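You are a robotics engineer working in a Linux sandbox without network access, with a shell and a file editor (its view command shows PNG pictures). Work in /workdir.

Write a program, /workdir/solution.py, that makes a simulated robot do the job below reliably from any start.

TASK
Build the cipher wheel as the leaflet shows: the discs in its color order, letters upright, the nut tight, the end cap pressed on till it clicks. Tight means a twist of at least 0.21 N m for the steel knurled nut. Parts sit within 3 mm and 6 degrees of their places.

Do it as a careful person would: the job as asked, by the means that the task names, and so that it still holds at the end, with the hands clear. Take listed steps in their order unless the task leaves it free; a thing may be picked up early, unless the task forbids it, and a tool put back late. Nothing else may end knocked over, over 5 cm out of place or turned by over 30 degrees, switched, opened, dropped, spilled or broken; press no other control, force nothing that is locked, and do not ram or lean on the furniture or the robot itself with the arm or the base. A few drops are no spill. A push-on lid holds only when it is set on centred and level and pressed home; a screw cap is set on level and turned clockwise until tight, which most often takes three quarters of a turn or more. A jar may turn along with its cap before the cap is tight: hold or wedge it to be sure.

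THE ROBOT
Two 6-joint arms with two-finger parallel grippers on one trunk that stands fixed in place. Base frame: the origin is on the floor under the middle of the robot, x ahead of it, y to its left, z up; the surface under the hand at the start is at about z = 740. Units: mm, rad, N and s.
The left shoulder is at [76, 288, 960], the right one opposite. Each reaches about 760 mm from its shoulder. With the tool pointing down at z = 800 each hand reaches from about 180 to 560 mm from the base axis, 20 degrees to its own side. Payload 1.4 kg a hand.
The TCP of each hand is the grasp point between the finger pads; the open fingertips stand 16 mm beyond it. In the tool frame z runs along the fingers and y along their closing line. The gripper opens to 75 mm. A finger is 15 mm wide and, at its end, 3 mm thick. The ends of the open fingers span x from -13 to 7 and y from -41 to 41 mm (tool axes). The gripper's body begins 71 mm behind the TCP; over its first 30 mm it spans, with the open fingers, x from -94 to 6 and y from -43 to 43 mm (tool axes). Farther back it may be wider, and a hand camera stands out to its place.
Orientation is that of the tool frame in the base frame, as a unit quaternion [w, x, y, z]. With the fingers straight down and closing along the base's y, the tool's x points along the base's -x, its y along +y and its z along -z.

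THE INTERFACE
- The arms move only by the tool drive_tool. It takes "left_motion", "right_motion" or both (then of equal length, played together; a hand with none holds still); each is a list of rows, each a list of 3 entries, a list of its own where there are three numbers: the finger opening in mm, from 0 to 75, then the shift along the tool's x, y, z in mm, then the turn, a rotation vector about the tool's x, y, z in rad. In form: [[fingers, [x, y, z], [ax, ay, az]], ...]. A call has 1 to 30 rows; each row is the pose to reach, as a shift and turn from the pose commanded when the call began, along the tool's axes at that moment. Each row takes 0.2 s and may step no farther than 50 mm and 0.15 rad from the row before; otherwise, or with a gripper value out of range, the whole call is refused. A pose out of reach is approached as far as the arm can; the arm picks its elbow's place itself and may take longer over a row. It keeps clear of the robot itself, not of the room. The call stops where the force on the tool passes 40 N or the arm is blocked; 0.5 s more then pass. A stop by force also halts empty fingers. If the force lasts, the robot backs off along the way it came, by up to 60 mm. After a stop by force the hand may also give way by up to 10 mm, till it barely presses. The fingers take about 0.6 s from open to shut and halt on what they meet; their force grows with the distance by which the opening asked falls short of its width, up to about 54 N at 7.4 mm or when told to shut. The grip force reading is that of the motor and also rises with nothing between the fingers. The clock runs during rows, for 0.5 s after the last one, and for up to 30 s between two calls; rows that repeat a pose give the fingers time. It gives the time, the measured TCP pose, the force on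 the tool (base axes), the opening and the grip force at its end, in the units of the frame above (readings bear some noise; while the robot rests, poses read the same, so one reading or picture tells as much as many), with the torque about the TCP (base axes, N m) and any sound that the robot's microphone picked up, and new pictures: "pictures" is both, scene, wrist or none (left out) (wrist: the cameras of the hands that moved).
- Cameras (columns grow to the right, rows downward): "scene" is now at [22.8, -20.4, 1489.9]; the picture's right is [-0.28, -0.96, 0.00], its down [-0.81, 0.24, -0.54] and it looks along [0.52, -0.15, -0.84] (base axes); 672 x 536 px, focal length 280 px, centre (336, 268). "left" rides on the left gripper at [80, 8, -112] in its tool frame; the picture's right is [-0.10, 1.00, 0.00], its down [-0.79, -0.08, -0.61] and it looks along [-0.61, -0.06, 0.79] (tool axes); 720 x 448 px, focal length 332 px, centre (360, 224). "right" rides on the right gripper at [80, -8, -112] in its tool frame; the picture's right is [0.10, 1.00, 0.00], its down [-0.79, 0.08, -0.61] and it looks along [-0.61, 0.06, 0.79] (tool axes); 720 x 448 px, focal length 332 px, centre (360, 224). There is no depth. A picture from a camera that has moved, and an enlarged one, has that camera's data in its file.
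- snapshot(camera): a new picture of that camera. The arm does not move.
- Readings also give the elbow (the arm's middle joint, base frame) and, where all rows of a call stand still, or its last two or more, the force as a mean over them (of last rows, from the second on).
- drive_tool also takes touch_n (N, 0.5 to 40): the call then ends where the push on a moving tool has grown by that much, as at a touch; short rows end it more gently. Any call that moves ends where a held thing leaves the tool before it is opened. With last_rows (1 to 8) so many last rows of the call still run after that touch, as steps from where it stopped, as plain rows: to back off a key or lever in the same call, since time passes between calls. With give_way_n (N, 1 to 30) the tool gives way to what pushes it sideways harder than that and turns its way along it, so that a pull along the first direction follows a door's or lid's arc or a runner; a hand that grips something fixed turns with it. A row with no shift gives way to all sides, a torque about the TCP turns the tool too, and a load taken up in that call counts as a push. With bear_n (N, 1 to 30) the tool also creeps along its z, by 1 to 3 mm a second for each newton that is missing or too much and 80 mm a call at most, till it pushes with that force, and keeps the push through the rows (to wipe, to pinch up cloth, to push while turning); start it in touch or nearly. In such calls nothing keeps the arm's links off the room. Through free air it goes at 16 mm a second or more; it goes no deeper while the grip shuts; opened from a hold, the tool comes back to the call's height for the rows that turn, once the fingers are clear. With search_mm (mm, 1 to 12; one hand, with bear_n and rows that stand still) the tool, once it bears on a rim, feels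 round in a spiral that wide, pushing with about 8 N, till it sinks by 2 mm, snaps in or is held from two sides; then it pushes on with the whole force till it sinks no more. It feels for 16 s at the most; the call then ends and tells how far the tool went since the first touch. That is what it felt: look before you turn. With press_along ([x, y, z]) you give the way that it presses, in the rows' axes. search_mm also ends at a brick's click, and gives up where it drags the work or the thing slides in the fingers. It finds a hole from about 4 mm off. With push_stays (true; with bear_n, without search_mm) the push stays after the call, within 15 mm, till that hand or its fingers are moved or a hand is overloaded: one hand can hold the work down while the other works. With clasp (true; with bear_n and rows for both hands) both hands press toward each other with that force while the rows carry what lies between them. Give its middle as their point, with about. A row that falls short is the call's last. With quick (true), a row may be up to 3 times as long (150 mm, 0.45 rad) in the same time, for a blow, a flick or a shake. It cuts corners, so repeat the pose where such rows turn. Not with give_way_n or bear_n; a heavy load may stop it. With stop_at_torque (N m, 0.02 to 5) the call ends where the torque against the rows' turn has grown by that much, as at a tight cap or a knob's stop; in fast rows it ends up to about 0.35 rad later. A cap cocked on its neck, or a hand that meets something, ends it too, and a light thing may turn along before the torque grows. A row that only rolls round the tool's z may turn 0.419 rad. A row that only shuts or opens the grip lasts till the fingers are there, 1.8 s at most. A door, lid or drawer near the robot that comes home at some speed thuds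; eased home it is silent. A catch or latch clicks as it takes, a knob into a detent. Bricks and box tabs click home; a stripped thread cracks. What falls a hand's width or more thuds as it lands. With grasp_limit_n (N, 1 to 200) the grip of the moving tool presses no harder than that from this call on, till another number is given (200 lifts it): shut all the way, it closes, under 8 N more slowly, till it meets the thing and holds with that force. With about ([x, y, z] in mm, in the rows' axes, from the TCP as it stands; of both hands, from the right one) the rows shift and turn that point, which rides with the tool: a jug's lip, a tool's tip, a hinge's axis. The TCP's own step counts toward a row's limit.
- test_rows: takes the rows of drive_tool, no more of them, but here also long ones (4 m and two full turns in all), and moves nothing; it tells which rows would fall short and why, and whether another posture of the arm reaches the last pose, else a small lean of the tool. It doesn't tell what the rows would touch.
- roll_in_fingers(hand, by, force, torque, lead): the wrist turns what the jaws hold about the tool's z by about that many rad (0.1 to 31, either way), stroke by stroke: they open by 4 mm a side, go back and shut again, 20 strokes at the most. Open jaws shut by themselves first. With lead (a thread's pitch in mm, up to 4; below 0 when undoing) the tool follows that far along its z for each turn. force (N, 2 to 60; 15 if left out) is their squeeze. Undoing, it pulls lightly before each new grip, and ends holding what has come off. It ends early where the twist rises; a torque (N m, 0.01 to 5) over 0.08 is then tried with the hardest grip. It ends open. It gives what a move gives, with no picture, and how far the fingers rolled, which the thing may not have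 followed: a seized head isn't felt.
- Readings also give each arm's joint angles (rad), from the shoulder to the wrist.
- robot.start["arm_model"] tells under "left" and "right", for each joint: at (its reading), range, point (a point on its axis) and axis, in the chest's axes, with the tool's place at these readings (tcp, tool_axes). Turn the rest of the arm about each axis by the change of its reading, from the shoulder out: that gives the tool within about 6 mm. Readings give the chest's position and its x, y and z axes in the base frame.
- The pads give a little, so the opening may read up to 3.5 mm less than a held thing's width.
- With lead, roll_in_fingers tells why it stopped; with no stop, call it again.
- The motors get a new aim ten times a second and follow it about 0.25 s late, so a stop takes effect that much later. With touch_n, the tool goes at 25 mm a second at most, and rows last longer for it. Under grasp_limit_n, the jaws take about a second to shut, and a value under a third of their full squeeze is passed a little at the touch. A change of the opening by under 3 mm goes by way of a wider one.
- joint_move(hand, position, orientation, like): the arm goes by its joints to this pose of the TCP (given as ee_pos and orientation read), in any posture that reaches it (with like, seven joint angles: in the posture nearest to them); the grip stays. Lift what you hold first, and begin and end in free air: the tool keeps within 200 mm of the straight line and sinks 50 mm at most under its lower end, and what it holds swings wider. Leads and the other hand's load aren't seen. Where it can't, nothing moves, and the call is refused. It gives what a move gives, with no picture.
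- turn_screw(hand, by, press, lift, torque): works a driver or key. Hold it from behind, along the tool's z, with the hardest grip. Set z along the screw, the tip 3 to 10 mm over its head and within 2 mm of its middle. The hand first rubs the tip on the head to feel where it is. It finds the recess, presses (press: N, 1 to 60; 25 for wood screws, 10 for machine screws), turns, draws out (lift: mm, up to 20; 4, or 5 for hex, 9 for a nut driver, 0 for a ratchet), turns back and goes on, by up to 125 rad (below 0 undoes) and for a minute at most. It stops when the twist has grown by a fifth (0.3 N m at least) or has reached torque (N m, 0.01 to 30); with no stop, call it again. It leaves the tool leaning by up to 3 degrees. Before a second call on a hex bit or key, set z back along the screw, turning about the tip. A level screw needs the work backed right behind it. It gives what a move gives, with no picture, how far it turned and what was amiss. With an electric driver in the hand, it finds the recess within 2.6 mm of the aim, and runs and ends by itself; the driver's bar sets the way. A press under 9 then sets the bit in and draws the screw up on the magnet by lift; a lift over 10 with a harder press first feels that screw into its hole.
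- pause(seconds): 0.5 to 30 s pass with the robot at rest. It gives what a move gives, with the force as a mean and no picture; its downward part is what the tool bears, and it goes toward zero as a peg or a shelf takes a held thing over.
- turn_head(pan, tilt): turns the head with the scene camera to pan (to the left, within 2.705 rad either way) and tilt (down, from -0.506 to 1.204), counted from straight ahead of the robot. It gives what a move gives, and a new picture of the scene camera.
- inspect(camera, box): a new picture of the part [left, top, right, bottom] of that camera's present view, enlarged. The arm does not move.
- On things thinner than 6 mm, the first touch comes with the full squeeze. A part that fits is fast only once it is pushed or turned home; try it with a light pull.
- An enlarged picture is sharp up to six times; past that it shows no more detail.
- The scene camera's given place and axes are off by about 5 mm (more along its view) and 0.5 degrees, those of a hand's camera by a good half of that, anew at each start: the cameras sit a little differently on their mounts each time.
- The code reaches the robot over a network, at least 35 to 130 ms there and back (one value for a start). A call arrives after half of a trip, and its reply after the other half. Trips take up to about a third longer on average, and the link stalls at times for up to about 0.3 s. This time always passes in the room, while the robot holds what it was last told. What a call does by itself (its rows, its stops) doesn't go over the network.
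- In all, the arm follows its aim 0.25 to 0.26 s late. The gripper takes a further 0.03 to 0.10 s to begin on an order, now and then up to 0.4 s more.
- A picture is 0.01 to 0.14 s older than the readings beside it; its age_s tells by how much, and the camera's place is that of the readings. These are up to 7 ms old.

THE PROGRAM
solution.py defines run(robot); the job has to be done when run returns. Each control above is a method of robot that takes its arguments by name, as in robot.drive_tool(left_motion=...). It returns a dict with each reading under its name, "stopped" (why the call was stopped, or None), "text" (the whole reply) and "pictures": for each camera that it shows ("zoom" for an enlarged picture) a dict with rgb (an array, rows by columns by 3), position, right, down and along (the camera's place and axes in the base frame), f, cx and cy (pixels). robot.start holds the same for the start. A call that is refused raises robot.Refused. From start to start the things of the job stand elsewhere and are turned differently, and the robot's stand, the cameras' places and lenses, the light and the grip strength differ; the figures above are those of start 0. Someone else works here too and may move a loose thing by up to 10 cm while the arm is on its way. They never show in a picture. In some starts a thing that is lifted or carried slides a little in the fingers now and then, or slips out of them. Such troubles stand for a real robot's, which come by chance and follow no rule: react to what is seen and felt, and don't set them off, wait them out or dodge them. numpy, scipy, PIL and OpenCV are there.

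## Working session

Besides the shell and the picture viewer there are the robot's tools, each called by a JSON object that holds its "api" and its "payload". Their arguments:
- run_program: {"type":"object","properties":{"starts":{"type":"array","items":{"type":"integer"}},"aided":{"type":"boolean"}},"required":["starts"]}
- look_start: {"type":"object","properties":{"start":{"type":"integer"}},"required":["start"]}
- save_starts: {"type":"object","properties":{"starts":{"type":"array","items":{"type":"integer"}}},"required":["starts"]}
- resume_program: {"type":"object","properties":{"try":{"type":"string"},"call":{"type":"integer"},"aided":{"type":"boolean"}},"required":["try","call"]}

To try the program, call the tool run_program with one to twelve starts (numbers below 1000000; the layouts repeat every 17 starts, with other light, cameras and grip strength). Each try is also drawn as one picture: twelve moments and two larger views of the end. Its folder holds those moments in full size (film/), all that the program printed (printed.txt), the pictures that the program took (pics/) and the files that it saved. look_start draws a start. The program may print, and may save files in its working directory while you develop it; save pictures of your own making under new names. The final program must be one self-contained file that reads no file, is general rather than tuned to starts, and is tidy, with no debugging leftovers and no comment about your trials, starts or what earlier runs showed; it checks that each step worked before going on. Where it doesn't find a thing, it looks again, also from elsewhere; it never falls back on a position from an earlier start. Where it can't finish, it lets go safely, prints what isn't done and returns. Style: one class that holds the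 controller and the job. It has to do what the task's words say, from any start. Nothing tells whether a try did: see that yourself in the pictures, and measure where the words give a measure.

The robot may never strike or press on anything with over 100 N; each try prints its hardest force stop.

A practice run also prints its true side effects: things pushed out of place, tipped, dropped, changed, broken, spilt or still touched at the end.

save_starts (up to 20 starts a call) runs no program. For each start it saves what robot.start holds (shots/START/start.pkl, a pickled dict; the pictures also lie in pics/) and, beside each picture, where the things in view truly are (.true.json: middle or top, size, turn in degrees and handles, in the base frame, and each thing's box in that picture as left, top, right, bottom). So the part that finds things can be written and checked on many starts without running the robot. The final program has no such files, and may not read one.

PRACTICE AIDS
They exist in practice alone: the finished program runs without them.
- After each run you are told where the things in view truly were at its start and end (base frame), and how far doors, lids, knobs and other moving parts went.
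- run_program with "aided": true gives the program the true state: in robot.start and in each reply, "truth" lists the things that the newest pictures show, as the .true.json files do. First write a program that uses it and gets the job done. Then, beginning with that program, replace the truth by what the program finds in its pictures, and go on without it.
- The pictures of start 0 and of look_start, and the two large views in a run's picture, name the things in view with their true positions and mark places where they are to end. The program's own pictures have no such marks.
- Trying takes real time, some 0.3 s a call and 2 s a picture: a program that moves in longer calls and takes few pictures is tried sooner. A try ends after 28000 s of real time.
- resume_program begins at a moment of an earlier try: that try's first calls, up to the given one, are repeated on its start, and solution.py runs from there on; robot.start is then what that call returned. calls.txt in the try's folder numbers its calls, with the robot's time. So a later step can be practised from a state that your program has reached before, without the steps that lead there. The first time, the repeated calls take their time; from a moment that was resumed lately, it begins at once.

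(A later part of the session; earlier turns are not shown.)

```bash
cd /workdir && ls && wc -l src/*.py && cat mk.sh && cat src/a_head.py
```

```text
__pycache__
dev
mk.sh
pics
runs
shots
solution.py
src
src_v0
src_v1
src_v2
src_v3
src_v4
start0
tools
view
   75 src/a_head.py
  316 src/b_vision.py
  167 src/c_find.py
  155 src/d_plan.py
  820 src/e_job.py
  144 src/z_dev.py
 1677 total
#!/bin/bash
# mk.sh dev [built] | final
cd /workdir
if [ "$1" = final ]; then cat src/[a-y]_*.py > solution.py; else cat src/[a-z]_*.py > solution.py; echo "BUILT = ${2:-0}" >> solution.py; fi
python3 -m py_compile solution.py && wc -l solution.py
"""Builds the cipher wheel with two arms: discs, posts, bridge, nut and end cap on the foot.

The head camera finds the parts. A hand camera then measures each part before it is grasped, and
again, together with the foot, before it is set on. Lengths are in mm, angles in rad. A tool pose
is the vector (x, y, z, yaw, tilt, side); a part's origin is the middle of its underside.
"""
import math
from collections import namedtuple
from functools import partial
from types import SimpleNamespace

import cv2
import numpy as np
from scipy import ndimage
from scipy.spatial import ConvexHull, cKDTree
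from scipy.spatial.transform import Rotation

DEGREE = math.pi / 180
UP = np.array([0.0, 0.0, 1.0])
TABLE = 740.0
SIDE = {"left": 1, "right": -1}

# The leaflet's order of the discs, from the foot up.
DISC_ORDER = ("blue", "yellow", "red", "white", "purple", "orange", "teal")

# Hue, hue tolerance, saturation range and brightness range of the surfaces.
COLOURS = {
    "blue": (216, 18, 0.40, 1.0, 0.10, 1.0),
    "yellow": (50, 11, 0.40, 1.0, 0.25, 1.0),
    "red": (3, 8, 0.42, 1.0, 0.20, 1.0),
    "white": (0, 180, 0.0, 0.25, 0.35, 1.0),
    "purple": (272, 25, 0.28, 1.0, 0.12, 1.0),
    "orange": (27, 8, 0.68, 1.0, 0.20, 1.0),
    "teal": (177, 16, 0.40, 1.0, 0.20, 1.0),
    "steel": (0, 180, 0.0, 0.27, 0.10, 1.0),
    "maple": (47, 14, 0.15, 0.56, 0.30, 1.0),
    "green": (128, 48, 0.12, 0.60, 0.06, 0.60),
    "brass": (36, 20, 0.70, 1.0, 0.10, 1.0),
    "grey": (0, 180, 0.0, 0.32, 0.12, 0.75),
}

# An upright cylinder (size: radius) or box (size: half length, half width), centred at x on the
# part's long axis. Holes in its top are (x, radius); bevel rounds its (lower, upper) rim.
Solid = namedtuple("Solid", "low high size colour x holes bevel", defaults=(0.0, (), (0.0, 0.0)))

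PLATE_TOP, AXLE_TOP, DISC_HEIGHT, TENON, POST_SPAN, HOLDER_SPAN = 16.6, 140.5, 12.0, 9.6, 40.0, 24.0
PLATE = Solid(0, PLATE_TOP, (60, 40), "green", holes=((-POST_SPAN, 4), (POST_SPAN, 4)))
HOLDER = Solid(0, 16, (45, 17), "grey", holes=((-HOLDER_SPAN, 4), (HOLDER_SPAN, 4)))
DISC = Solid(0, DISC_HEIGHT, (24,), None, holes=((0, 4.3),), bevel=(1.0, 1.0))
BRIDGE = Solid(0, 10, (52, 12), "maple", holes=((-POST_SPAN, 4.3), (0, 4.3), (POST_SPAN, 4.3)))
NUT = Solid(3.4, 14, (14.4,), "steel", holes=((0, 4.4),))
CAP = Solid(0, 20, (7.7,), "white", bevel=(0.0, 6.8))
POST = (Solid(TENON, 95.6, (6.8,), "brass"), Solid(0, TENON, (3.9,), None, bevel=(3.0, 0.0)),
        Solid(95.6, 106.3, (3.9,), None, bevel=(0.0, 3.0)))

# Heights above the foot's underside.
POST_SEAT, BRIDGE_SEAT, NUT_SEAT, THREAD_TOP, CAP_SEAT = 7.0, 103.4, 113.4, 120.5, 131.0
# The axle would meet the palm if a disc were carried lower; from here it slides down.
DISC_RELEASE = 66.0
# A part arrives this far above where it goes in.
HOVER = 18.0
NUT_LEAD = 1.25
# In N m: the twist that counts as tight, and what the wrist's friction adds to its reading.
NUT_TWIST, WRIST_FRICTION = 0.21, 0.07

# Points of the tool: the middle of the pads near their ends, the ends' corners, and corners of the open hand.
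PAD = np.array([-2.0, 0.0, 10.0])
FINGERTIPS = np.array([[6.0, 0.0, 16.0], [-8.0, 0.0, 16.0]])
HAND = np.array([(x, sign * y, z) for sign in (-1, 1) for x, y, z in (
    (7, 42, 16), (-13, 42, 16), (7, 50, -14), (-28, 50, -14), (7, 62, -28), (-60, 64, -28), (-94, 64, -66),
    (112, 32, -98), (112, 32, -140))], float)
# The hand camera's place, and the angle between the fingers and its line of sight to their ends.
CAMERA, CAMERA_SLANT = np.array([80.0, 0.0, -112.0]), 32 * DEGREE
# The front and the top of the robot's stand.
STAND_FRONT, STAND_TOP = 166.0, 856.0
```

```bash
cd /workdir && cat src/b_vision.py
```

```text
# ---------------------------------------------------------------- geometry

def turned(vector):
    return Rotation.from_rotvec(vector).as_matrix()


def unit(vectors):
    return vectors / np.maximum(np.linalg.norm(vectors, axis=-1, keepdims=True), 1e-9)


def wrapped(angle, period=2 * math.pi):
    return (angle + period / 2) % period - period / 2


def grid(*axes):
    return np.stack(np.meshgrid(*axes, indexing="ij"), -1).reshape(-1, len(axes)).astype(float)


def spread(half, step):
    return np.arange(-(half // step), half // step + 1) * float(step)


def frame(origin, yaw=0.0, axes=None):
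    return SimpleNamespace(origin=np.array(origin, float), axes=turned(yaw * UP) if axes is None else axes)


def to_world(place, points):
    return place.origin + np.asarray(points, float) @ place.axes.T


def to_local(place, points):
    return (np.asarray(points, float) - place.origin) @ place.axes


def yaw_of(place):
    return math.atan2(place.axes[1, 0], place.axes[0, 0])


def moved(solids, height, x=0.0):
    return [s._replace(low=s.low + height, high=s.high + height, x=s.x + x) for s in solids]


def box_distance(*excess):
    """Signed distance from a box, given how far the points lie outside it along each axis."""
    outside = np.sqrt(sum(np.maximum(e, 0) ** 2 for e in excess))
    return outside + np.minimum(np.maximum.reduce(excess), 0)


def solid_distance(solid, points):
    x, y, z = points[..., 0] - solid.x, points[..., 1], points[..., 2]
    height = np.maximum(solid.low - z, z - solid.high)
    if len(solid.size) == 2:
        return box_distance(abs(x) - solid.size[0], abs(y) - solid.size[1], height)
    bevel = np.where(z > (solid.low + solid.high) / 2, solid.bevel[1], solid.bevel[0])
    return box_distance(np.hypot(x, y) - solid.size[0] + bevel, height + bevel) - bevel


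def circle(x, z, radius, angles=np.linspace(0, 2 * math.pi, 49)):
    return np.stack(np.broadcast_arrays(x + radius * np.cos(angles), radius * np.sin(angles), z), -1)


def outline(solid, z):
    if len(solid.size) == 1:
        return [circle(solid.x, z, solid.size[0])]
    a, b = solid.size
    corners = np.array([[a, b, z], [-a, b, z], [-a, -b, z], [a, -b, z], [a, b, z]]) + [solid.x, 0, 0]
    return [corners[i:i + 2] for i in range(4)]


def along(lines, spacing):
    """Evenly spaced points on the lines, and the lines' directions there."""
    points, tangents = [], []
    for line in lines:
        run = np.r_[0, np.cumsum(np.linalg.norm(np.diff(line, axis=0), axis=1))]
        count = max(2, round(run[-1] / spacing))
        at = (np.arange(count) + 0.5) * run[-1] / count
        before, after = (np.stack([np.interp(at + d, run, c) for c in line.T], -1) for d in (-0.2, 0.2))
        points.append((before + after) / 2)
        tangents.append(unit(after - before))
    return np.vstack(points), np.vstack(tangents)


def edge_lines(solid, eye):
    """The lines on which a solid shows edges to the eye; with no eye, those of its top face."""
    holes = [circle(solid.x + x, solid.high, radius) for x, radius in solid.holes]
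    if eye is None:
        return outline(solid, solid.high - solid.bevel[1]) + holes
    if len(solid.size) == 2:
        top, bottom = outline(solid, solid.high), outline(solid, solid.low)
        return top + bottom + holes + [np.array([a[0], b[0]]) for a, b in zip(top, bottom)]
    radius, (lower, upper) = solid.size[0], solid.bevel
    towards, distance = math.atan2(eye[1], eye[0] - solid.x), math.hypot(eye[1], eye[0] - solid.x)
    half = math.acos(min(radius / max(distance, 1e-3), 0.99))
    near, far = towards + np.linspace(-half, half, 25), towards + np.linspace(half, 2 * math.pi - half, 25)
    lines = [circle(solid.x, np.array([solid.low + lower, solid.high - upper]), radius, a) for a in near[[0, -1]]]
    for angles, z, bevel in ((near, solid.low + lower, lower), (far, solid.high - upper, upper)):
        slope = np.arctan2(radius - distance * np.cos(angles - towards), eye[2] - z)
        lines.append(circle(solid.x, z + bevel * np.sin(slope), radius - bevel + bevel * np.cos(slope), angles))
    if upper < radius / 2:
        lines.append(circle(solid.x, solid.high - upper, radius, near))
    return lines + holes


def unhidden(points, eye, solids):
    rays = np.float32(points[:, None] + unit(eye - points)[:, None] * np.r_[1:12:1.5, 12:150:4][:, None])
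    return np.all([solid_distance(solid, rays).min(1) > -0.25 for solid in solids], axis=0)


def face_points(solid):
    """Points of a solid that show its colour."""
    if len(solid.size) == 2:
        return grid(np.linspace(-0.85, 0.85, 6) * solid.size[0] + solid.x,
                    np.array([-0.6, 0.6]) * solid.size[1], [solid.high])
    if solid.holes:
        return circle(solid.x, solid.high, 0.62 * solid.size[0], np.arange(10) * math.pi / 5)
    return grid([solid.x], [0], np.linspace(0.7 * solid.low + 0.3 * solid.high, solid.high - 3, 6))


def surface_points(solids, spacing=7.0):
    points = []
    for solid in solids:
        ring = along(outline(solid, 0), min(spacing, solid.size[0]))[0]
        points += [ring + z * UP for z in np.arange(solid.high, solid.low, -spacing)]
        points.append((ring + [solid.x, 0, 0])[::2] / 2 + solid.high * UP)
    return np.vstack(points)


# ---------------------------------------------------------------- pictures

def make_view(picture):
    """A picture with its camera, its colours and the direction of its edges.

    clear marks the pixels that can be used; screens lists (solids, place) of things that may hide others.
    """
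    left, _, right = np.linalg.svd(np.array([picture["right"], picture["down"], picture["along"]], float).T)
    rgb = np.asarray(picture["rgb"], np.float32) / 255
    lab = cv2.GaussianBlur(cv2.cvtColor(rgb, cv2.COLOR_RGB2Lab), (0, 0), 0.7)
    gx, gy = cv2.Sobel(lab, cv2.CV_32F, 1, 0) / 8, cv2.Sobel(lab, cv2.CV_32F, 0, 1) / 8
    xx, yy, xy = (gx * gx).sum(2), (gy * gy).sum(2), (gx * gy).sum(2)
    contrast = np.sqrt(xx + yy) + 1e-3
    grain = np.dstack([xx - yy, 2 * xy]) / (contrast * (contrast + 2.5))[..., None]
    return SimpleNamespace(
        origin=np.array(picture["position"], float), axes=left @ right, focal=picture["f"],
        centre=np.array([picture["cx"], picture["cy"]]) - 0.5, rgb=rgb, lab=lab, contrast=contrast,
        hsv=cv2.cvtColor(cv2.GaussianBlur(rgb, (0, 0), 1.0), cv2.COLOR_RGB2HSV), grain=grain,
        clear=np.pad(np.ones(np.subtract(contrast.shape, 4), np.uint8), 2), screens=[])


def project(view, points, shifts=None):
    """The pixels of the points; with shifts, one row of them for each shift."""
    local = to_local(view, points)
    if shifts is not None:
        local = (shifts @ view.axes).astype(np.float32)[:, None] + local.astype(np.float32)
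    return view.centre.astype(local.dtype) + local[..., :2] * (view.focal / np.maximum(local[..., 2:], 1.0))


def on_level(view, pixels, z):
    rays = np.c_[(np.asarray(pixels, float) - view.centre) / view.focal, np.ones(len(pixels))] @ view.axes.T
    return view.origin + rays * (z - view.origin[2]) / np.minimum(rays[:, 2:], -0.05)


def pixels_at(image, pixels):
    """The image's values at the nearest pixels, and zero outside it."""
    shape, count = pixels.shape[:-1], pixels.size // 2
    rows = np.resize(pixels.astype(np.float32, copy=False), (count // 1024 + 1, 1024, 2))
    values = cv2.remap(image, rows, None, cv2.INTER_NEAREST)
    return values.reshape(-1, *image.shape[2:])[:count].reshape(shape + image.shape[2:])


def paint_hull(image, view, points, value, margin=0):
    hull = cv2.convexHull(np.clip(project(view, points), -5000, 5000).astype(np.int32))
    cv2.fillConvexPoly(image, hull, value)
    if margin:
        cv2.polylines(image, [hull], True, value, 2 * margin)


def colour_match(hsv, colour):
    """How well the pixels fit the colour, from 0 to 1. Glare pales a colour and turns warm hues toward yellow."""
    hue, tolerance, least, most, darkest, brightest = COLOURS[colour]
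    hues, saturations, values = np.moveaxis(hsv, -1, 0)
    glare = np.clip((values - 0.94) / 0.04, 0, 1)
    hues, paled = hues - glare * np.interp(hues, [10, 40, 62, 70], [0, 10, 10, 0]), 1 - 0.6 * glare
    excess = np.maximum.reduce([
        (abs(wrapped(hues - hue, 360)) - tolerance) / 5,
        (least * paled - saturations) / 0.1, (saturations - most * (1 if least else paled)) / 0.1,
        (darkest - values) / 0.05, (values - brightest) / 0.1])
    return np.clip(1 - excess, 0, 1)


def edge_match(view, grain, points, tangents, shifts=np.zeros((1, 3))):
    """For each shift, how well the points lie on edges that run along their tangents, from -1 to 1."""
    pixels = project(view, points, shifts)
    du, dv = np.moveaxis(project(view, points + tangents, shifts) - pixels, -1, 0)
    found = pixels_at(grain, pixels)
    return ((found[..., 0] * (dv * dv - du * du) - found[..., 1] * 2 * du * dv) / (du * du + dv * dv + 1e-9)).mean(1)


def past_stand(eyes, points):
    """How far in front of the robot's stand the lines of sight pass."""
    share = np.clip((STAND_TOP - points[..., 2]) / np.maximum(eyes[..., 2] - points[..., 2], 1), 0, 1)
    return points[..., 0] + share * (eyes[..., 0] - points[..., 0]) - STAND_FRONT


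def in_sight(view, points):
    seen = (pixels_at(view.clear, project(view, points)) > 0) & (past_stand(view.origin, points) > 3)
    for solids, place in view.screens:
        seen &= unhidden(to_local(place, points), to_local(place, view.origin), solids)
    return seen


def visible_edges(view, solids, place, pixel_spacing):
    """Points and tangents of the edges in view, and the share of them that lies in the clear picture."""
    eye = to_local(place, view.origin)
    spacing = pixel_spacing * np.linalg.norm(eye - solids[0].high * UP) / view.focal
    points, tangents = along([line for solid in solids for line in edge_lines(solid, eye)], spacing)
    facing = unhidden(points, eye, solids)
    keep = facing & in_sight(view, to_world(place, points))
    return points[keep], tangents[keep], keep.sum() / max(facing.sum(), 1)


def shown_colour(view, solid, place):
    """How well the solid shows its colour; below zero for a disc that plainly shows another disc's."""
    points = to_world(place, face_points(solid))
    hsv = pixels_at(view.hsv, project(view, points[in_sight(view, points)]))
    if not len(hsv):
        return 0.0
    rivals = DISC_ORDER if solid.size == DISC.size else [solid.colour]
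    scores = {colour: colour_match(hsv, colour).mean() for colour in rivals}
    return max(3 * scores[solid.colour] - 2 * max(scores.values()), -0.5)


def scan(view, solids, origins, yaws, count, apart, axes=np.eye(3), blur=2.0, top_only=False, least_colour=0.0):
    """The places, among all origins and yaws, at which the solids match the picture best."""
    grain = cv2.GaussianBlur(view.grain, (0, 0), blur) * view.clear[..., None]
    shade = (colour_match(view.hsv, solids[0].colour) * view.clear).astype(np.float32)
    scores = np.zeros((len(yaws), len(origins)))
    for score, yaw in zip(scores, yaws):
        place = frame(origins.mean(0), axes=axes @ turned(yaw * UP))
        if top_only:
            points, tangents = along(edge_lines(solids[0], None), sum(solids[0].size) / 6)
        else:
            points, tangents, _ = visible_edges(view, solids, place, 4)
            keep = slice(None, None, len(points) // 160 + 1)
            points, tangents = points[keep], tangents[keep]
        if not len(points):
            continue
        colour = pixels_at(shade, project(view, face_points(solids[0]) @ place.axes.T, origins)).mean(1)
        likely = colour >= least_colour
        if likely.any():
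            score[likely] = 0.3 * colour[likely] + edge_match(
                view, grain, points @ place.axes.T, tangents @ place.axes.T, origins[likely])
    places, best = [], scores.max(0)
    while len(places) < count and best.max() > 0:
        k = best.argmax()
        places.append(frame(origins[k], axes=axes @ turned(yaws[scores[:, k].argmax()] * UP)))
        best[np.linalg.norm(origins - origins[k], axis=1) < apart] = 0
    return places


def nearest_edges(view, pixels, normals, width):
    """The offset along each normal to the likeliest edge, and how far that edge can be trusted."""
    steps = np.arange(-math.ceil(2.5 * width) - 2, math.ceil(2.5 * width) + 2.1, 0.5)
    at = (pixels[:, None] + normals[:, None] * steps[:, None]).astype(np.float32)
    values = cv2.remap(view.lab, at[..., 0], at[..., 1], cv2.INTER_LINEAR, borderMode=cv2.BORDER_REPLICATE)
    slope, steps = np.linalg.norm(values[:, 4:] - values[:, :-4], axis=2), steps[2:-2]
    before, here, after = slope[:, :-2], slope[:, 1:-1], slope[:, 2:]
    trust = here ** 2 / (here ** 2 + 36) * (here >= before) * (here > after) * pixels_at(view.clear, at[:, 3:-3])
    best = np.argmax(trust * here ** 0.3 * np.exp(-(steps[1:-1] / (2 * width)) ** 2), axis=1)
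    before, here, after, trust = (a[np.arange(len(best)), best] for a in (before, here, after, trust))
    return steps[1:-1][best] + 0.25 * (before - after) / np.minimum(before - 2 * here + after, -1e-6), trust


def fit_edges(view, edges, guess, doubt, start, widths, pivot=None, doubt_axes=np.eye(3)):
    """Moves a model from start until its edges lie on the picture's.

    doubt holds how far the guess may be off: three shifts, and three turns about the pivot, along
    doubt_axes. The result carries its share of matched edges as quality.
    """
    doubt = np.array(doubt, float)
    pivot = np.zeros(3) if pivot is None else to_local(guess, pivot)
    place = frame(start.origin, axes=start.axes)
    place.quality = 0.0
    for width in widths if len(edges[0]) >= 8 else ():
        points, tangents, centre = to_world(place, edges[0]), edges[1] @ place.axes.T, to_world(place, pivot)
        pixels, depth = project(view, points), to_local(view, points)[:, 2:]
        normals = unit(project(view, points + 0.1 * tangents) - pixels)[:, ::-1] * [1, -1]
        offsets, trust = nearest_edges(view, pixels, normals, width)
        pull = np.c_[normals * view.focal, -(normals * (pixels - view.centre)).sum(1)] / depth @ view.axes.T
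        jacobian = np.c_[pull @ doubt_axes, np.cross(points - centre, pull) @ doubt_axes] * doubt
        so_far = np.r_[(centre - to_world(guess, pivot)) @ doubt_axes,
                       Rotation.from_matrix(place.axes @ guess.axes.T).as_rotvec() @ doubt_axes] / doubt
        step = np.zeros(6)
        for scale in (1.5, 1, 0.7, 0.5, 0.5, 0.5):
            weights = trust / (1 + ((offsets - jacobian @ step) / (scale * width)) ** 2) ** 2 / width ** 2
            information = jacobian.T @ (jacobian * weights[:, None]) + np.eye(6)
            step = np.linalg.solve(information, jacobian.T @ (weights * offsets) - so_far)
        place.axes = turned(doubt_axes @ (step * doubt)[3:]) @ place.axes
        place.origin = centre + doubt_axes @ (step * doubt)[:3] - place.axes @ pivot
        place.quality = float(np.mean(trust * (abs(offsets - jacobian @ step) < 1)))
    return place


def fit_solids(view, solids, guess, doubt, start, **options):
    """Fits the solids coarsely, then finely. The result carries one figure for edges and colours as match."""
    place = start
    for widths in ((3, 2, 1.4), (1.4, 1, 1)):
        points, tangents, share = visible_edges(view, solids, place, 3)
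        place = fit_edges(view, (points, tangents), guess, doubt, place, widths, **options)
    place.match = 0.0
    if place.quality:
        edges = edge_match(view, view.grain, to_world(place, points), tangents @ place.axes.T)[0]
        colours = np.mean([shown_colour(view, solid, place) for solid in solids if solid.colour])
        place.match = edges * (0.4 + 0.6 * colours) * min(1, 0.3 + 1.2 * share)
    return place
```

```bash
cd /workdir && cat src/c_find.py
```

```text
# ---------------------------------------------------------------- finding things

def table_mask(view):
    """Pixels of bare table: wide, smooth regions in the table's main colour, glare and shade included."""
    middle = pixels_at(view.hsv, project(view, grid(np.arange(380, 640, 8), spread(320, 8), [TABLE])))
    hue, saturation = np.median(middle[:, :2], axis=0)
    wood = (abs(wrapped(view.hsv[..., 0] - hue, 360)) < 11) & (view.hsv[..., 1] > 0.5 * saturation)
    regions, count = ndimage.label(view.contrast < 1.6 + 0.035 * view.lab[..., 0])
    index = np.arange(count + 1)
    good = (np.bincount(regions.ravel()) > 1200) & (ndimage.mean(wood, regions, index) > 0.6) & (index > 0)
    table = ndimage.binary_dilation(good[regions], iterations=3, mask=wood | good[regions])
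    return ndimage.binary_closing(table, iterations=2).astype(np.uint8)


def table_outline(view, table):
    """The table's convex outline, as rows (a, b, c) with a x + b y + c <= 0 inside."""
    rim = np.argwhere(table > ndimage.binary_erosion(table))[:, ::-1]
    return ConvexHull(on_level(view, rim, TABLE)[:, :2]).equations


def depth_inside(outline_rows, points):
    return -(points[:, :2] @ outline_rows[:, :2].T + outline_rows[:, 2]).max(1)


def clutter_points(view, table, outline_rows):
    """Points on the highest things that could stand where the picture shows no bare table."""
    xs, ys, heights = np.arange(180, 800, 10), spread(700, 10), np.arange(0, 290, 12)
    ground = grid(xs, ys, [TABLE])
    covered = pixels_at(1 - table, project(view, heights[:, None] * UP, ground))
    levels = (np.cumprod(covered, axis=1).sum(1) * (depth_inside(outline_rows, ground) > 4)).reshape(len(xs), len(ys))
    filled = levels[..., None] > np.arange(len(heights))
    i, j, k = np.nonzero(filled & ~ndimage.binary_erosion(filled))
    return np.c_[xs[i], ys[j], TABLE + heights[k]].astype(float)


def paint_solids(image, view, solids, place, value, margin):
    for solid in solids:
        paint_hull(image, view, to_world(place, np.vstack(outline(solid, solid.low) + outline(solid, solid.high))),
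                   value, margin)


def is_angular(solids):
    return len(solids[0].size) == 2


def search_table(view, solids, origins, count=4):
    """Candidates for a thing that stands on the table at one of the origins."""
    main = solids[0]
    shade = (colour_match(view.hsv, main.colour) * view.clear).astype(np.float32)
    probe = circle(0, main.high, 0.75 * main.size[-1], np.arange(8) * math.pi / 4)
    origins = origins[pixels_at(shade, project(view, probe, origins)).mean(1) > 0.4]
    if not len(origins):
        return []
    yaws, turn = (np.arange(0, 180, 6) * DEGREE, 0.1) if is_angular(solids) else ([0.0], 1e-4)
    places = scan(view, solids, origins, yaws, count, max(main.size[-1], 12), top_only=True, least_colour=0.4)
    return [fit_solids(view, solids, place, [4, 4, 1, 1e-4, 1e-4, turn], place) for place in places]


def locate(view, solids, guess, reach, rise, lean):
    """The best fit of a standing thing within reach of its guessed place, and within rise of that height."""
    yaws, turn = (spread(8, 4) * DEGREE, 0.1) if is_angular(solids) else ([0.0], 1e-4)
    origins = guess.origin + grid(spread(reach, 2.5), spread(reach, 2.5), spread(rise, 4))
    starts = [guess] + scan(view, solids, origins, yaws, 2 if reach < 10 else 3, 5, guess.axes)
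    doubt = [reach, reach, rise, lean, lean, turn]
    fits = [fit_solids(view, solids, guess, doubt, start) for start in starts]
    return max(fits, key=lambda place: place.match / (1 + 3 * abs(wrapped(yaw_of(place) - yaw_of(guess)))))


def showing(view, solids, place):
    """How well the picture shows the edges of the solids at that place."""
    points, tangents, _ = visible_edges(view, solids, place, 2)
    if len(points) < 8:
        return 0.0
    grain = cv2.GaussianBlur(view.grain, (0, 0), 0.8)
    return edge_match(view, grain, to_world(place, points), tangents @ place.axes.T)[0]


def foot_solids(discs=(), posts=(), bridge=False, nut=None, cap=False):
    """The foot with what has been set on it; nut is the height of the nut's underside."""
    solids, top = [PLATE], PLATE_TOP + DISC_HEIGHT * len(discs)
    if discs:
        solids.append(DISC._replace(low=PLATE_TOP, high=top, colour=discs[-1]))
    for x in posts:
        solids += moved([POST[0], POST[2]], POST_SEAT, x)
    if bridge:
        solids += moved([BRIDGE], BRIDGE_SEAT)
        top = solids[-1].high
    if nut is not None:
        solids += moved([NUT._replace(colour=None)], nut)
        top = solids[-1].high
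    if top < THREAD_TOP:
        solids.append(Solid(top, THREAD_TOP, (4,), None))
    solids.append(Solid(max(top, THREAD_TOP), AXLE_TOP, (2.9,), None, bevel=(0.0, 2.6)))
    return solids + (moved([CAP._replace(colour=None)], CAP_SEAT) if cap else [])


def holder_solids(slots):
    return [HOLDER] + [s for x in slots for s in moved([POST[0], POST[2]], HOLDER.high - TENON, x)]


def hide_hand(view, tool, half_gap, front_only=False):
    """Marks the pixels that the hand covers; with front_only, those in front of what it holds."""
    pieces = [[(6, 0, 16), (6, 2.5, 16), (6, 8, -14), (6, 0, -14)],
              [(6, 0, -14), (6, 8, -14), (6, 24, -47), (6, 24, -66), (6, 0, -66)]]
    if not front_only:
        pieces[0] += [(-8, 0, 16), (-28, 0, -14)]
        pieces[1] += [(-28, 0, -14), (-70, 0, -66)]
    for sign in (-1, 1):
        for piece in pieces:
            paint_hull(view.clear, view, to_world(tool, np.add(piece, [0, half_gap, 0]) * [1, sign, 1]), 0, 2)
    paint_hull(view.clear, view, to_world(tool, grid([-94, 8], [-60, 60], [-62, -100])), 0)


def fit_fingertips(view, tool, half_gap):
    """Where the picture shows the tool to be, judged by the outline of its fingertips."""
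    tip = np.array([(6, 5.6, 0), (6, 2.8, 15.5), (6, 0.3, 15.5), (-8, 0.3, 15.5), (-25, 0.3, -10)]) + [0, half_gap, 0]
    edges = along([tip[i:i + 2] * [1, sign, 1] for i in range(4) for sign in (-1, 1)], 0.8)
    origins = to_world(tool, grid(*[spread(8, 1)] * 3))
    grain = cv2.GaussianBlur(view.grain, (0, 0), 1)
    best = edge_match(view, grain, edges[0] @ tool.axes.T, edges[1] @ tool.axes.T, origins).argmax()
    start = frame(origins[best], axes=tool.axes)
    return fit_edges(view, edges, tool, [3, 3, 3, 0.004, 0.004, 0.004], start, (2, 1.4, 1, 1))


def fit_held(view, tool, solids, guess, doubt):
    """Where the held part is: within doubt of the guess, unless it has plainly slid in the fingers."""
    options = {"pivot": to_world(tool, PAD), "doubt_axes": tool.axes}
    kept = fit_solids(view, solids, guess, doubt * np.array([1, 0.6, 0.7, 0.008, 0.015, 0.015]), guess, **options)
    origins = guess.origin + grid(spread(10, 1.5), [0], spread(12, 1.5)) @ tool.axes.T
    fits = [fit_solids(view, solids, guess, [5, 0.6, 5, 0.01, 0.1, 0.015], start, **options)
            for start in [guess] + scan(view, solids, origins, [0.0], 2, 5, guess.axes, blur=1.5)]
    slid = max(fits, key=lambda place: place.match)
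    kept.slid, slid.slid = False, True
    return slid if slid.match > 1.1 * kept.match + 0.08 else kept


def fit_held_post(view, tool, solids, guess, doubt):
    """Where a held post is. Its long sides tell little, so each end is first sought by itself."""
    axis = guess.axes[:, 2]
    across = unit(np.cross(tool.axes[:, 1], axis))
    axes, steps = np.c_[across, np.cross(axis, across), axis], spread(14, 0.25)
    points, tangents, _ = visible_edges(view, solids, guess, 1)
    body = solids[0]
    tangents = tangents @ guess.axes.T
    grain, brass = cv2.GaussianBlur(view.grain, (0, 0), 0.8), np.float32(colour_match(view.hsv, body.colour))
    offsets = []
    for height in (body.low, body.high):
        end = (abs(points[:, 2] - height) < 12) & (abs(tangents @ axes[:, 1]) > 0.5)
        if end.sum() < 6:
            offsets.append(0.0)
            continue
        rim, shifts = to_world(guess, points[end]), steps[:, None] * across
        scores = edge_match(view, grain, rim, tangents[end], shifts)
        if not offsets:
            inner, outer = (pixels_at(brass, project(view, rim + by * axis, shifts)).mean(1) for by in (4, -4))
            scores += 0.5 * (inner - outer)
        scores /= 1 + (steps / 12) ** 2
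        offsets.append(steps[scores.argmax()] if scores.max() > 0.15 else 0.0)
    swing = turned(axes[:, 1] * (offsets[1] - offsets[0]) / (body.high - body.low))
    start = frame(guess.origin + offsets[0] * across, axes=swing @ guess.axes)
    start.origin -= body.low * (start.axes[:, 2] - axis)
    edges = visible_edges(view, solids, start, 1.5)[:2]
    place = fit_edges(view, edges, guess, [doubt, 0.6, 1.5, 0.01, 0.03, 0.01], start, (1.4, 1, 1), to_world(tool, PAD), axes)
    place.slid = np.abs(offsets).max() > 6
    return place
```

```bash
cd /workdir && cat src/d_plan.py
```

```text
# ---------------------------------------------------------------- planning

def axes_of(poses):
    return Rotation.from_euler("ZXY", poses[..., [3, 5, 4]] * [1, 1, -1]).as_matrix() * [-1, 1, -1]


def raised(poses, height):
    return poses + np.r_[0, 0, height, 0, 0, 0]


def shortfall(values, wanted):
    return np.maximum(1 - values / wanted, 0) ** 2


def shoulder_of(arm):
    return np.array([60, 300 * arm.side, 960]) + arm.shift


def radius_of(arm, points):
    return np.linalg.norm((points - shoulder_of(arm))[..., :2], axis=-1)


def bearing_of(arm, point):
    x, y, _ = point - shoulder_of(arm)
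    return math.atan2(y, x)


def pose_of(arm, tool):
    yaw, side, tilt = Rotation.from_matrix(tool.axes * [-1, 1, -1]).as_euler("ZXY") * [1, 1, -1]
    bearing = bearing_of(arm, tool.origin)
    return np.r_[tool.origin, bearing + wrapped(yaw - bearing), tilt, side]


def reach_margin(arm, poses):
    """How far the poses are from the joints' limits and from the robot's body; below zero they are out of reach."""
    upper, fore, crank = 264.0, math.hypot(245, 60), math.atan2(60, 245)
    axes = arm.lean.T @ axes_of(poses)
    x, _, z = np.moveaxis(axes, -1, 0)
    wrist = poses[:, :3] - shoulder_of(arm) - 166.3 * z - 44 * x
    radius, outward = np.hypot(wrist[:, 0], wrist[:, 1]), unit(wrist * [1, 1, 0])
    pitch = np.arctan2(-z[:, 2], (z * outward).sum(1))
    out, up = radius - 20 - 74 * np.cos(pitch), wrist[:, 2] + 74 * np.sin(pitch)
    span = np.hypot(out, up)
    shoulder = np.arctan2(out, up) - np.arccos(np.clip((upper ** 2 + span ** 2 - fore ** 2) / (2 * upper * span), -1, 1))
    elbow = math.pi + crank - np.arccos(np.clip((upper ** 2 + fore ** 2 - span ** 2) / (2 * upper * fore), -1, 1))
    under = -outward * np.sin(pitch)[:, None] - UP * np.cos(pitch)[:, None]
    roll = np.arctan2((np.cross(under, x) * z).sum(1), (under * x).sum(1))
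    angles = np.minimum.reduce([1.536 - abs(pitch + math.pi / 2 - shoulder - elbow), 2.059 - abs(roll), 3.054 - elbow])
    hand = poses[:, None, :3] + HAND @ np.swapaxes(axes, 1, 2)
    stand = (hand - arm.shift - [STAND_FRONT, 0, STAND_TOP])[..., [0, 2]].max(2).min(1)
    column = np.maximum(((hand - shoulder_of(arm)) * outward[:, None]).sum(2) - 55, hand[..., 2] - 1030).min(1)
    near = np.minimum(radius_of(arm, poses[:, :3]) - 150, poses[:, 0] - arm.shift[0] - 135)
    return np.minimum.reduce([505 - span, 200 * angles, near, stand, column])


def clearance(poses, obstacles, opening, held=(), grip=None):
    """For each pose, the least distance from the obstacle points to the hand and to the solids that it holds."""
    load = np.linalg.norm(grip.origin) + math.hypot(*held[0].size) if held else 0
    near = (obstacles > np.r_[poses[:, :2].min(0) - 230, poses[:, 2].min() - max(80, load + 30)]).all(1)
    near &= (obstacles[:, :2] < poses[:, :2].max(0) + 230).all(1)
    axes = np.float32(axes_of(poses))
    local = np.float32(obstacles[near]) @ axes - np.float32(poses[:, None, :3]) @ axes
    x, y, z = local[..., 0], abs(local[..., 1]), local[..., 2]
    close = np.nonzero((abs(x) < 140) & (y < max(95, load)) & (z < max(45, load + 30)))
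    x, y, z = x[close], y[close], z[close]
    finger_front = np.minimum(0.67 * z - 18.5, 1.5 * z + 13)
    finger_side = opening / 2 + np.maximum(6.2 - 0.2 * z, 2.5 - 0.46 * z)
    distances = [
        box_distance(np.maximum(0.8 * (finger_front - x), x - 7), np.maximum(opening / 2 - y, y - finger_side),
                     abs(z + 25) - 41),
        box_distance(abs(x + 43) - 51, y - 45, abs(z + 163) - 97),
        box_distance(abs(x - 59) - 53, y - 32, abs(z + 122) - 28)]
    if held:
        local = np.float32(to_local(grip, local[close]))
        distances += [solid_distance(solid, local) for solid in held]
    room = np.full(len(poses), 99, np.float32)
    np.minimum.at(room, close[0], np.minimum.reduce(distances))
    return room


def holding_poses(point, yaws, tilts, pad=PAD):
    """Tool poses, by tilt and yaw, with the pads on the upright through the point and the fingertips level with it."""
    angles = grid(tilts, yaws)
    poses = np.c_[np.zeros((len(angles), 3)), angles[:, ::-1], np.zeros(len(angles))]
    axes = axes_of(poses)
    poses[:, :3] = point - axes @ pad * [1, 1, 0] - (axes[:, 2] @ FINGERTIPS.T).min(1)[:, None] * UP
    return poses


def holding_costs(arm, poses, rise, opening, obstacles):
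    """What speaks against coming down by rise to each pose: the arm's limits, the tilt and things close by."""
    margin = np.minimum(reach_margin(arm, poses), reach_margin(arm, raised(poses, rise)))
    roll = wrapped(poses[:, 3] - bearing_of(arm, poses[:, :3].mean(0)))
    costs = 3 * shortfall(margin, 25) + (poses[:, 4] / np.where(poses[:, 4] < 0, 0.12, 0.35)) ** 2 + 0.3 * roll ** 2
    possible = margin > 3
    if possible.any():
        room = [clearance(raised(poses[possible], height), obstacles, opening) for height in (0, rise / 2, rise)]
        costs[possible] += 10 * shortfall(np.min(room, axis=0), 12)
    return np.where(possible, costs, np.inf)


def viewing_costs(poses, point):
    """What speaks against looking at the point from each pose: the robot's stand may be in the way."""
    margin = past_stand(poses[:, :3] + axes_of(poses) @ CAMERA, point)
    return np.where(margin > 4, 10 * shortfall(margin, 22), np.inf)


def stride(steps):
    """The length of steps between poses, with turns counted as the time that they take."""
    return np.maximum(np.linalg.norm(steps[..., :3], axis=-1), 320 * np.linalg.norm(steps[..., 3:], axis=-1))


def plan_route(arm, start, goal, obstacles, random):
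    """Up to two poses on the way from start to goal that keep the way short, within reach and clear of things."""
    held = arm.held.solids if arm.held else ()

    def cost_of(first, last):
        length = stride(last - first)
        poses = np.linspace(first, last, int(length / 14) + 2)
        room = clearance(poses, obstacles, arm.held.width if held else arm.opening, held, arm.grip)
        trouble = 30 * shortfall(room, 28) + 200 * shortfall(room, 6) + 100 * shortfall(reach_margin(arm, poses), 5)
        return length * (1 + trouble.mean())

    direct = cost_of(start, goal)
    if direct < 1.1 * stride(goal - start) + 10:
        return []
    shares = np.r_[np.repeat([0, 0.3, 0.7, 1], 4), random.random(100)][:, None]
    vias = start + shares * (goal - start)
    vias[:, 2] = max(start[2], goal[2]) + np.r_[np.tile([0, 30, 70, 120], 4), 170 * random.random(100) ** 2 - 40]
    vias[:, 2] = np.maximum(vias[:, 2], min(start[2], goal[2]))
    vias[16:, [0, 1, 3]] += random.normal(size=(100, 3)) * [60, 60, 0.15]
    vias = vias[reach_margin(arm, vias) > 0]
    outward = np.array([cost_of(start, via) for via in vias])
    inward = np.array([cost_of(via, goal) for via in vias])
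    routes = [(direct, [])] + [(cost + 10, [via]) for cost, via in zip(outward + inward, vias)]
    for i in np.argsort(outward + stride(goal - vias))[:9]:
        for k in np.argsort(inward + stride(vias - start))[:9]:
            routes.append((outward[i] + cost_of(vias[i], vias[k]) + inward[k] + 20, [vias[i], vias[k]]))
    return min(routes, key=lambda route: route[0])[1]


def eased(corners, speed):
    """Poses one row apart through the corners, slow at both ends and at sharp bends."""
    poses, steps = [], np.diff(corners, axis=0)
    bends = (unit(steps[:-1, :3]) * unit(steps[1:, :3])).sum(1) < 0.85
    for corner, step, slow_in, slow_out in zip(corners, steps, np.r_[True, bends], np.r_[bends, True]):
        for count in range(1, 100):
            pace = np.ones(count)
            pace[0], pace[-1] = (0.5 if slow_in else 1), (0.4 if slow_out else 1)
            if pace.sum() * speed >= stride(step):
                break
        poses += [corner + share * step for share in np.cumsum(pace) / pace.sum()]
    return np.array(poses)
```

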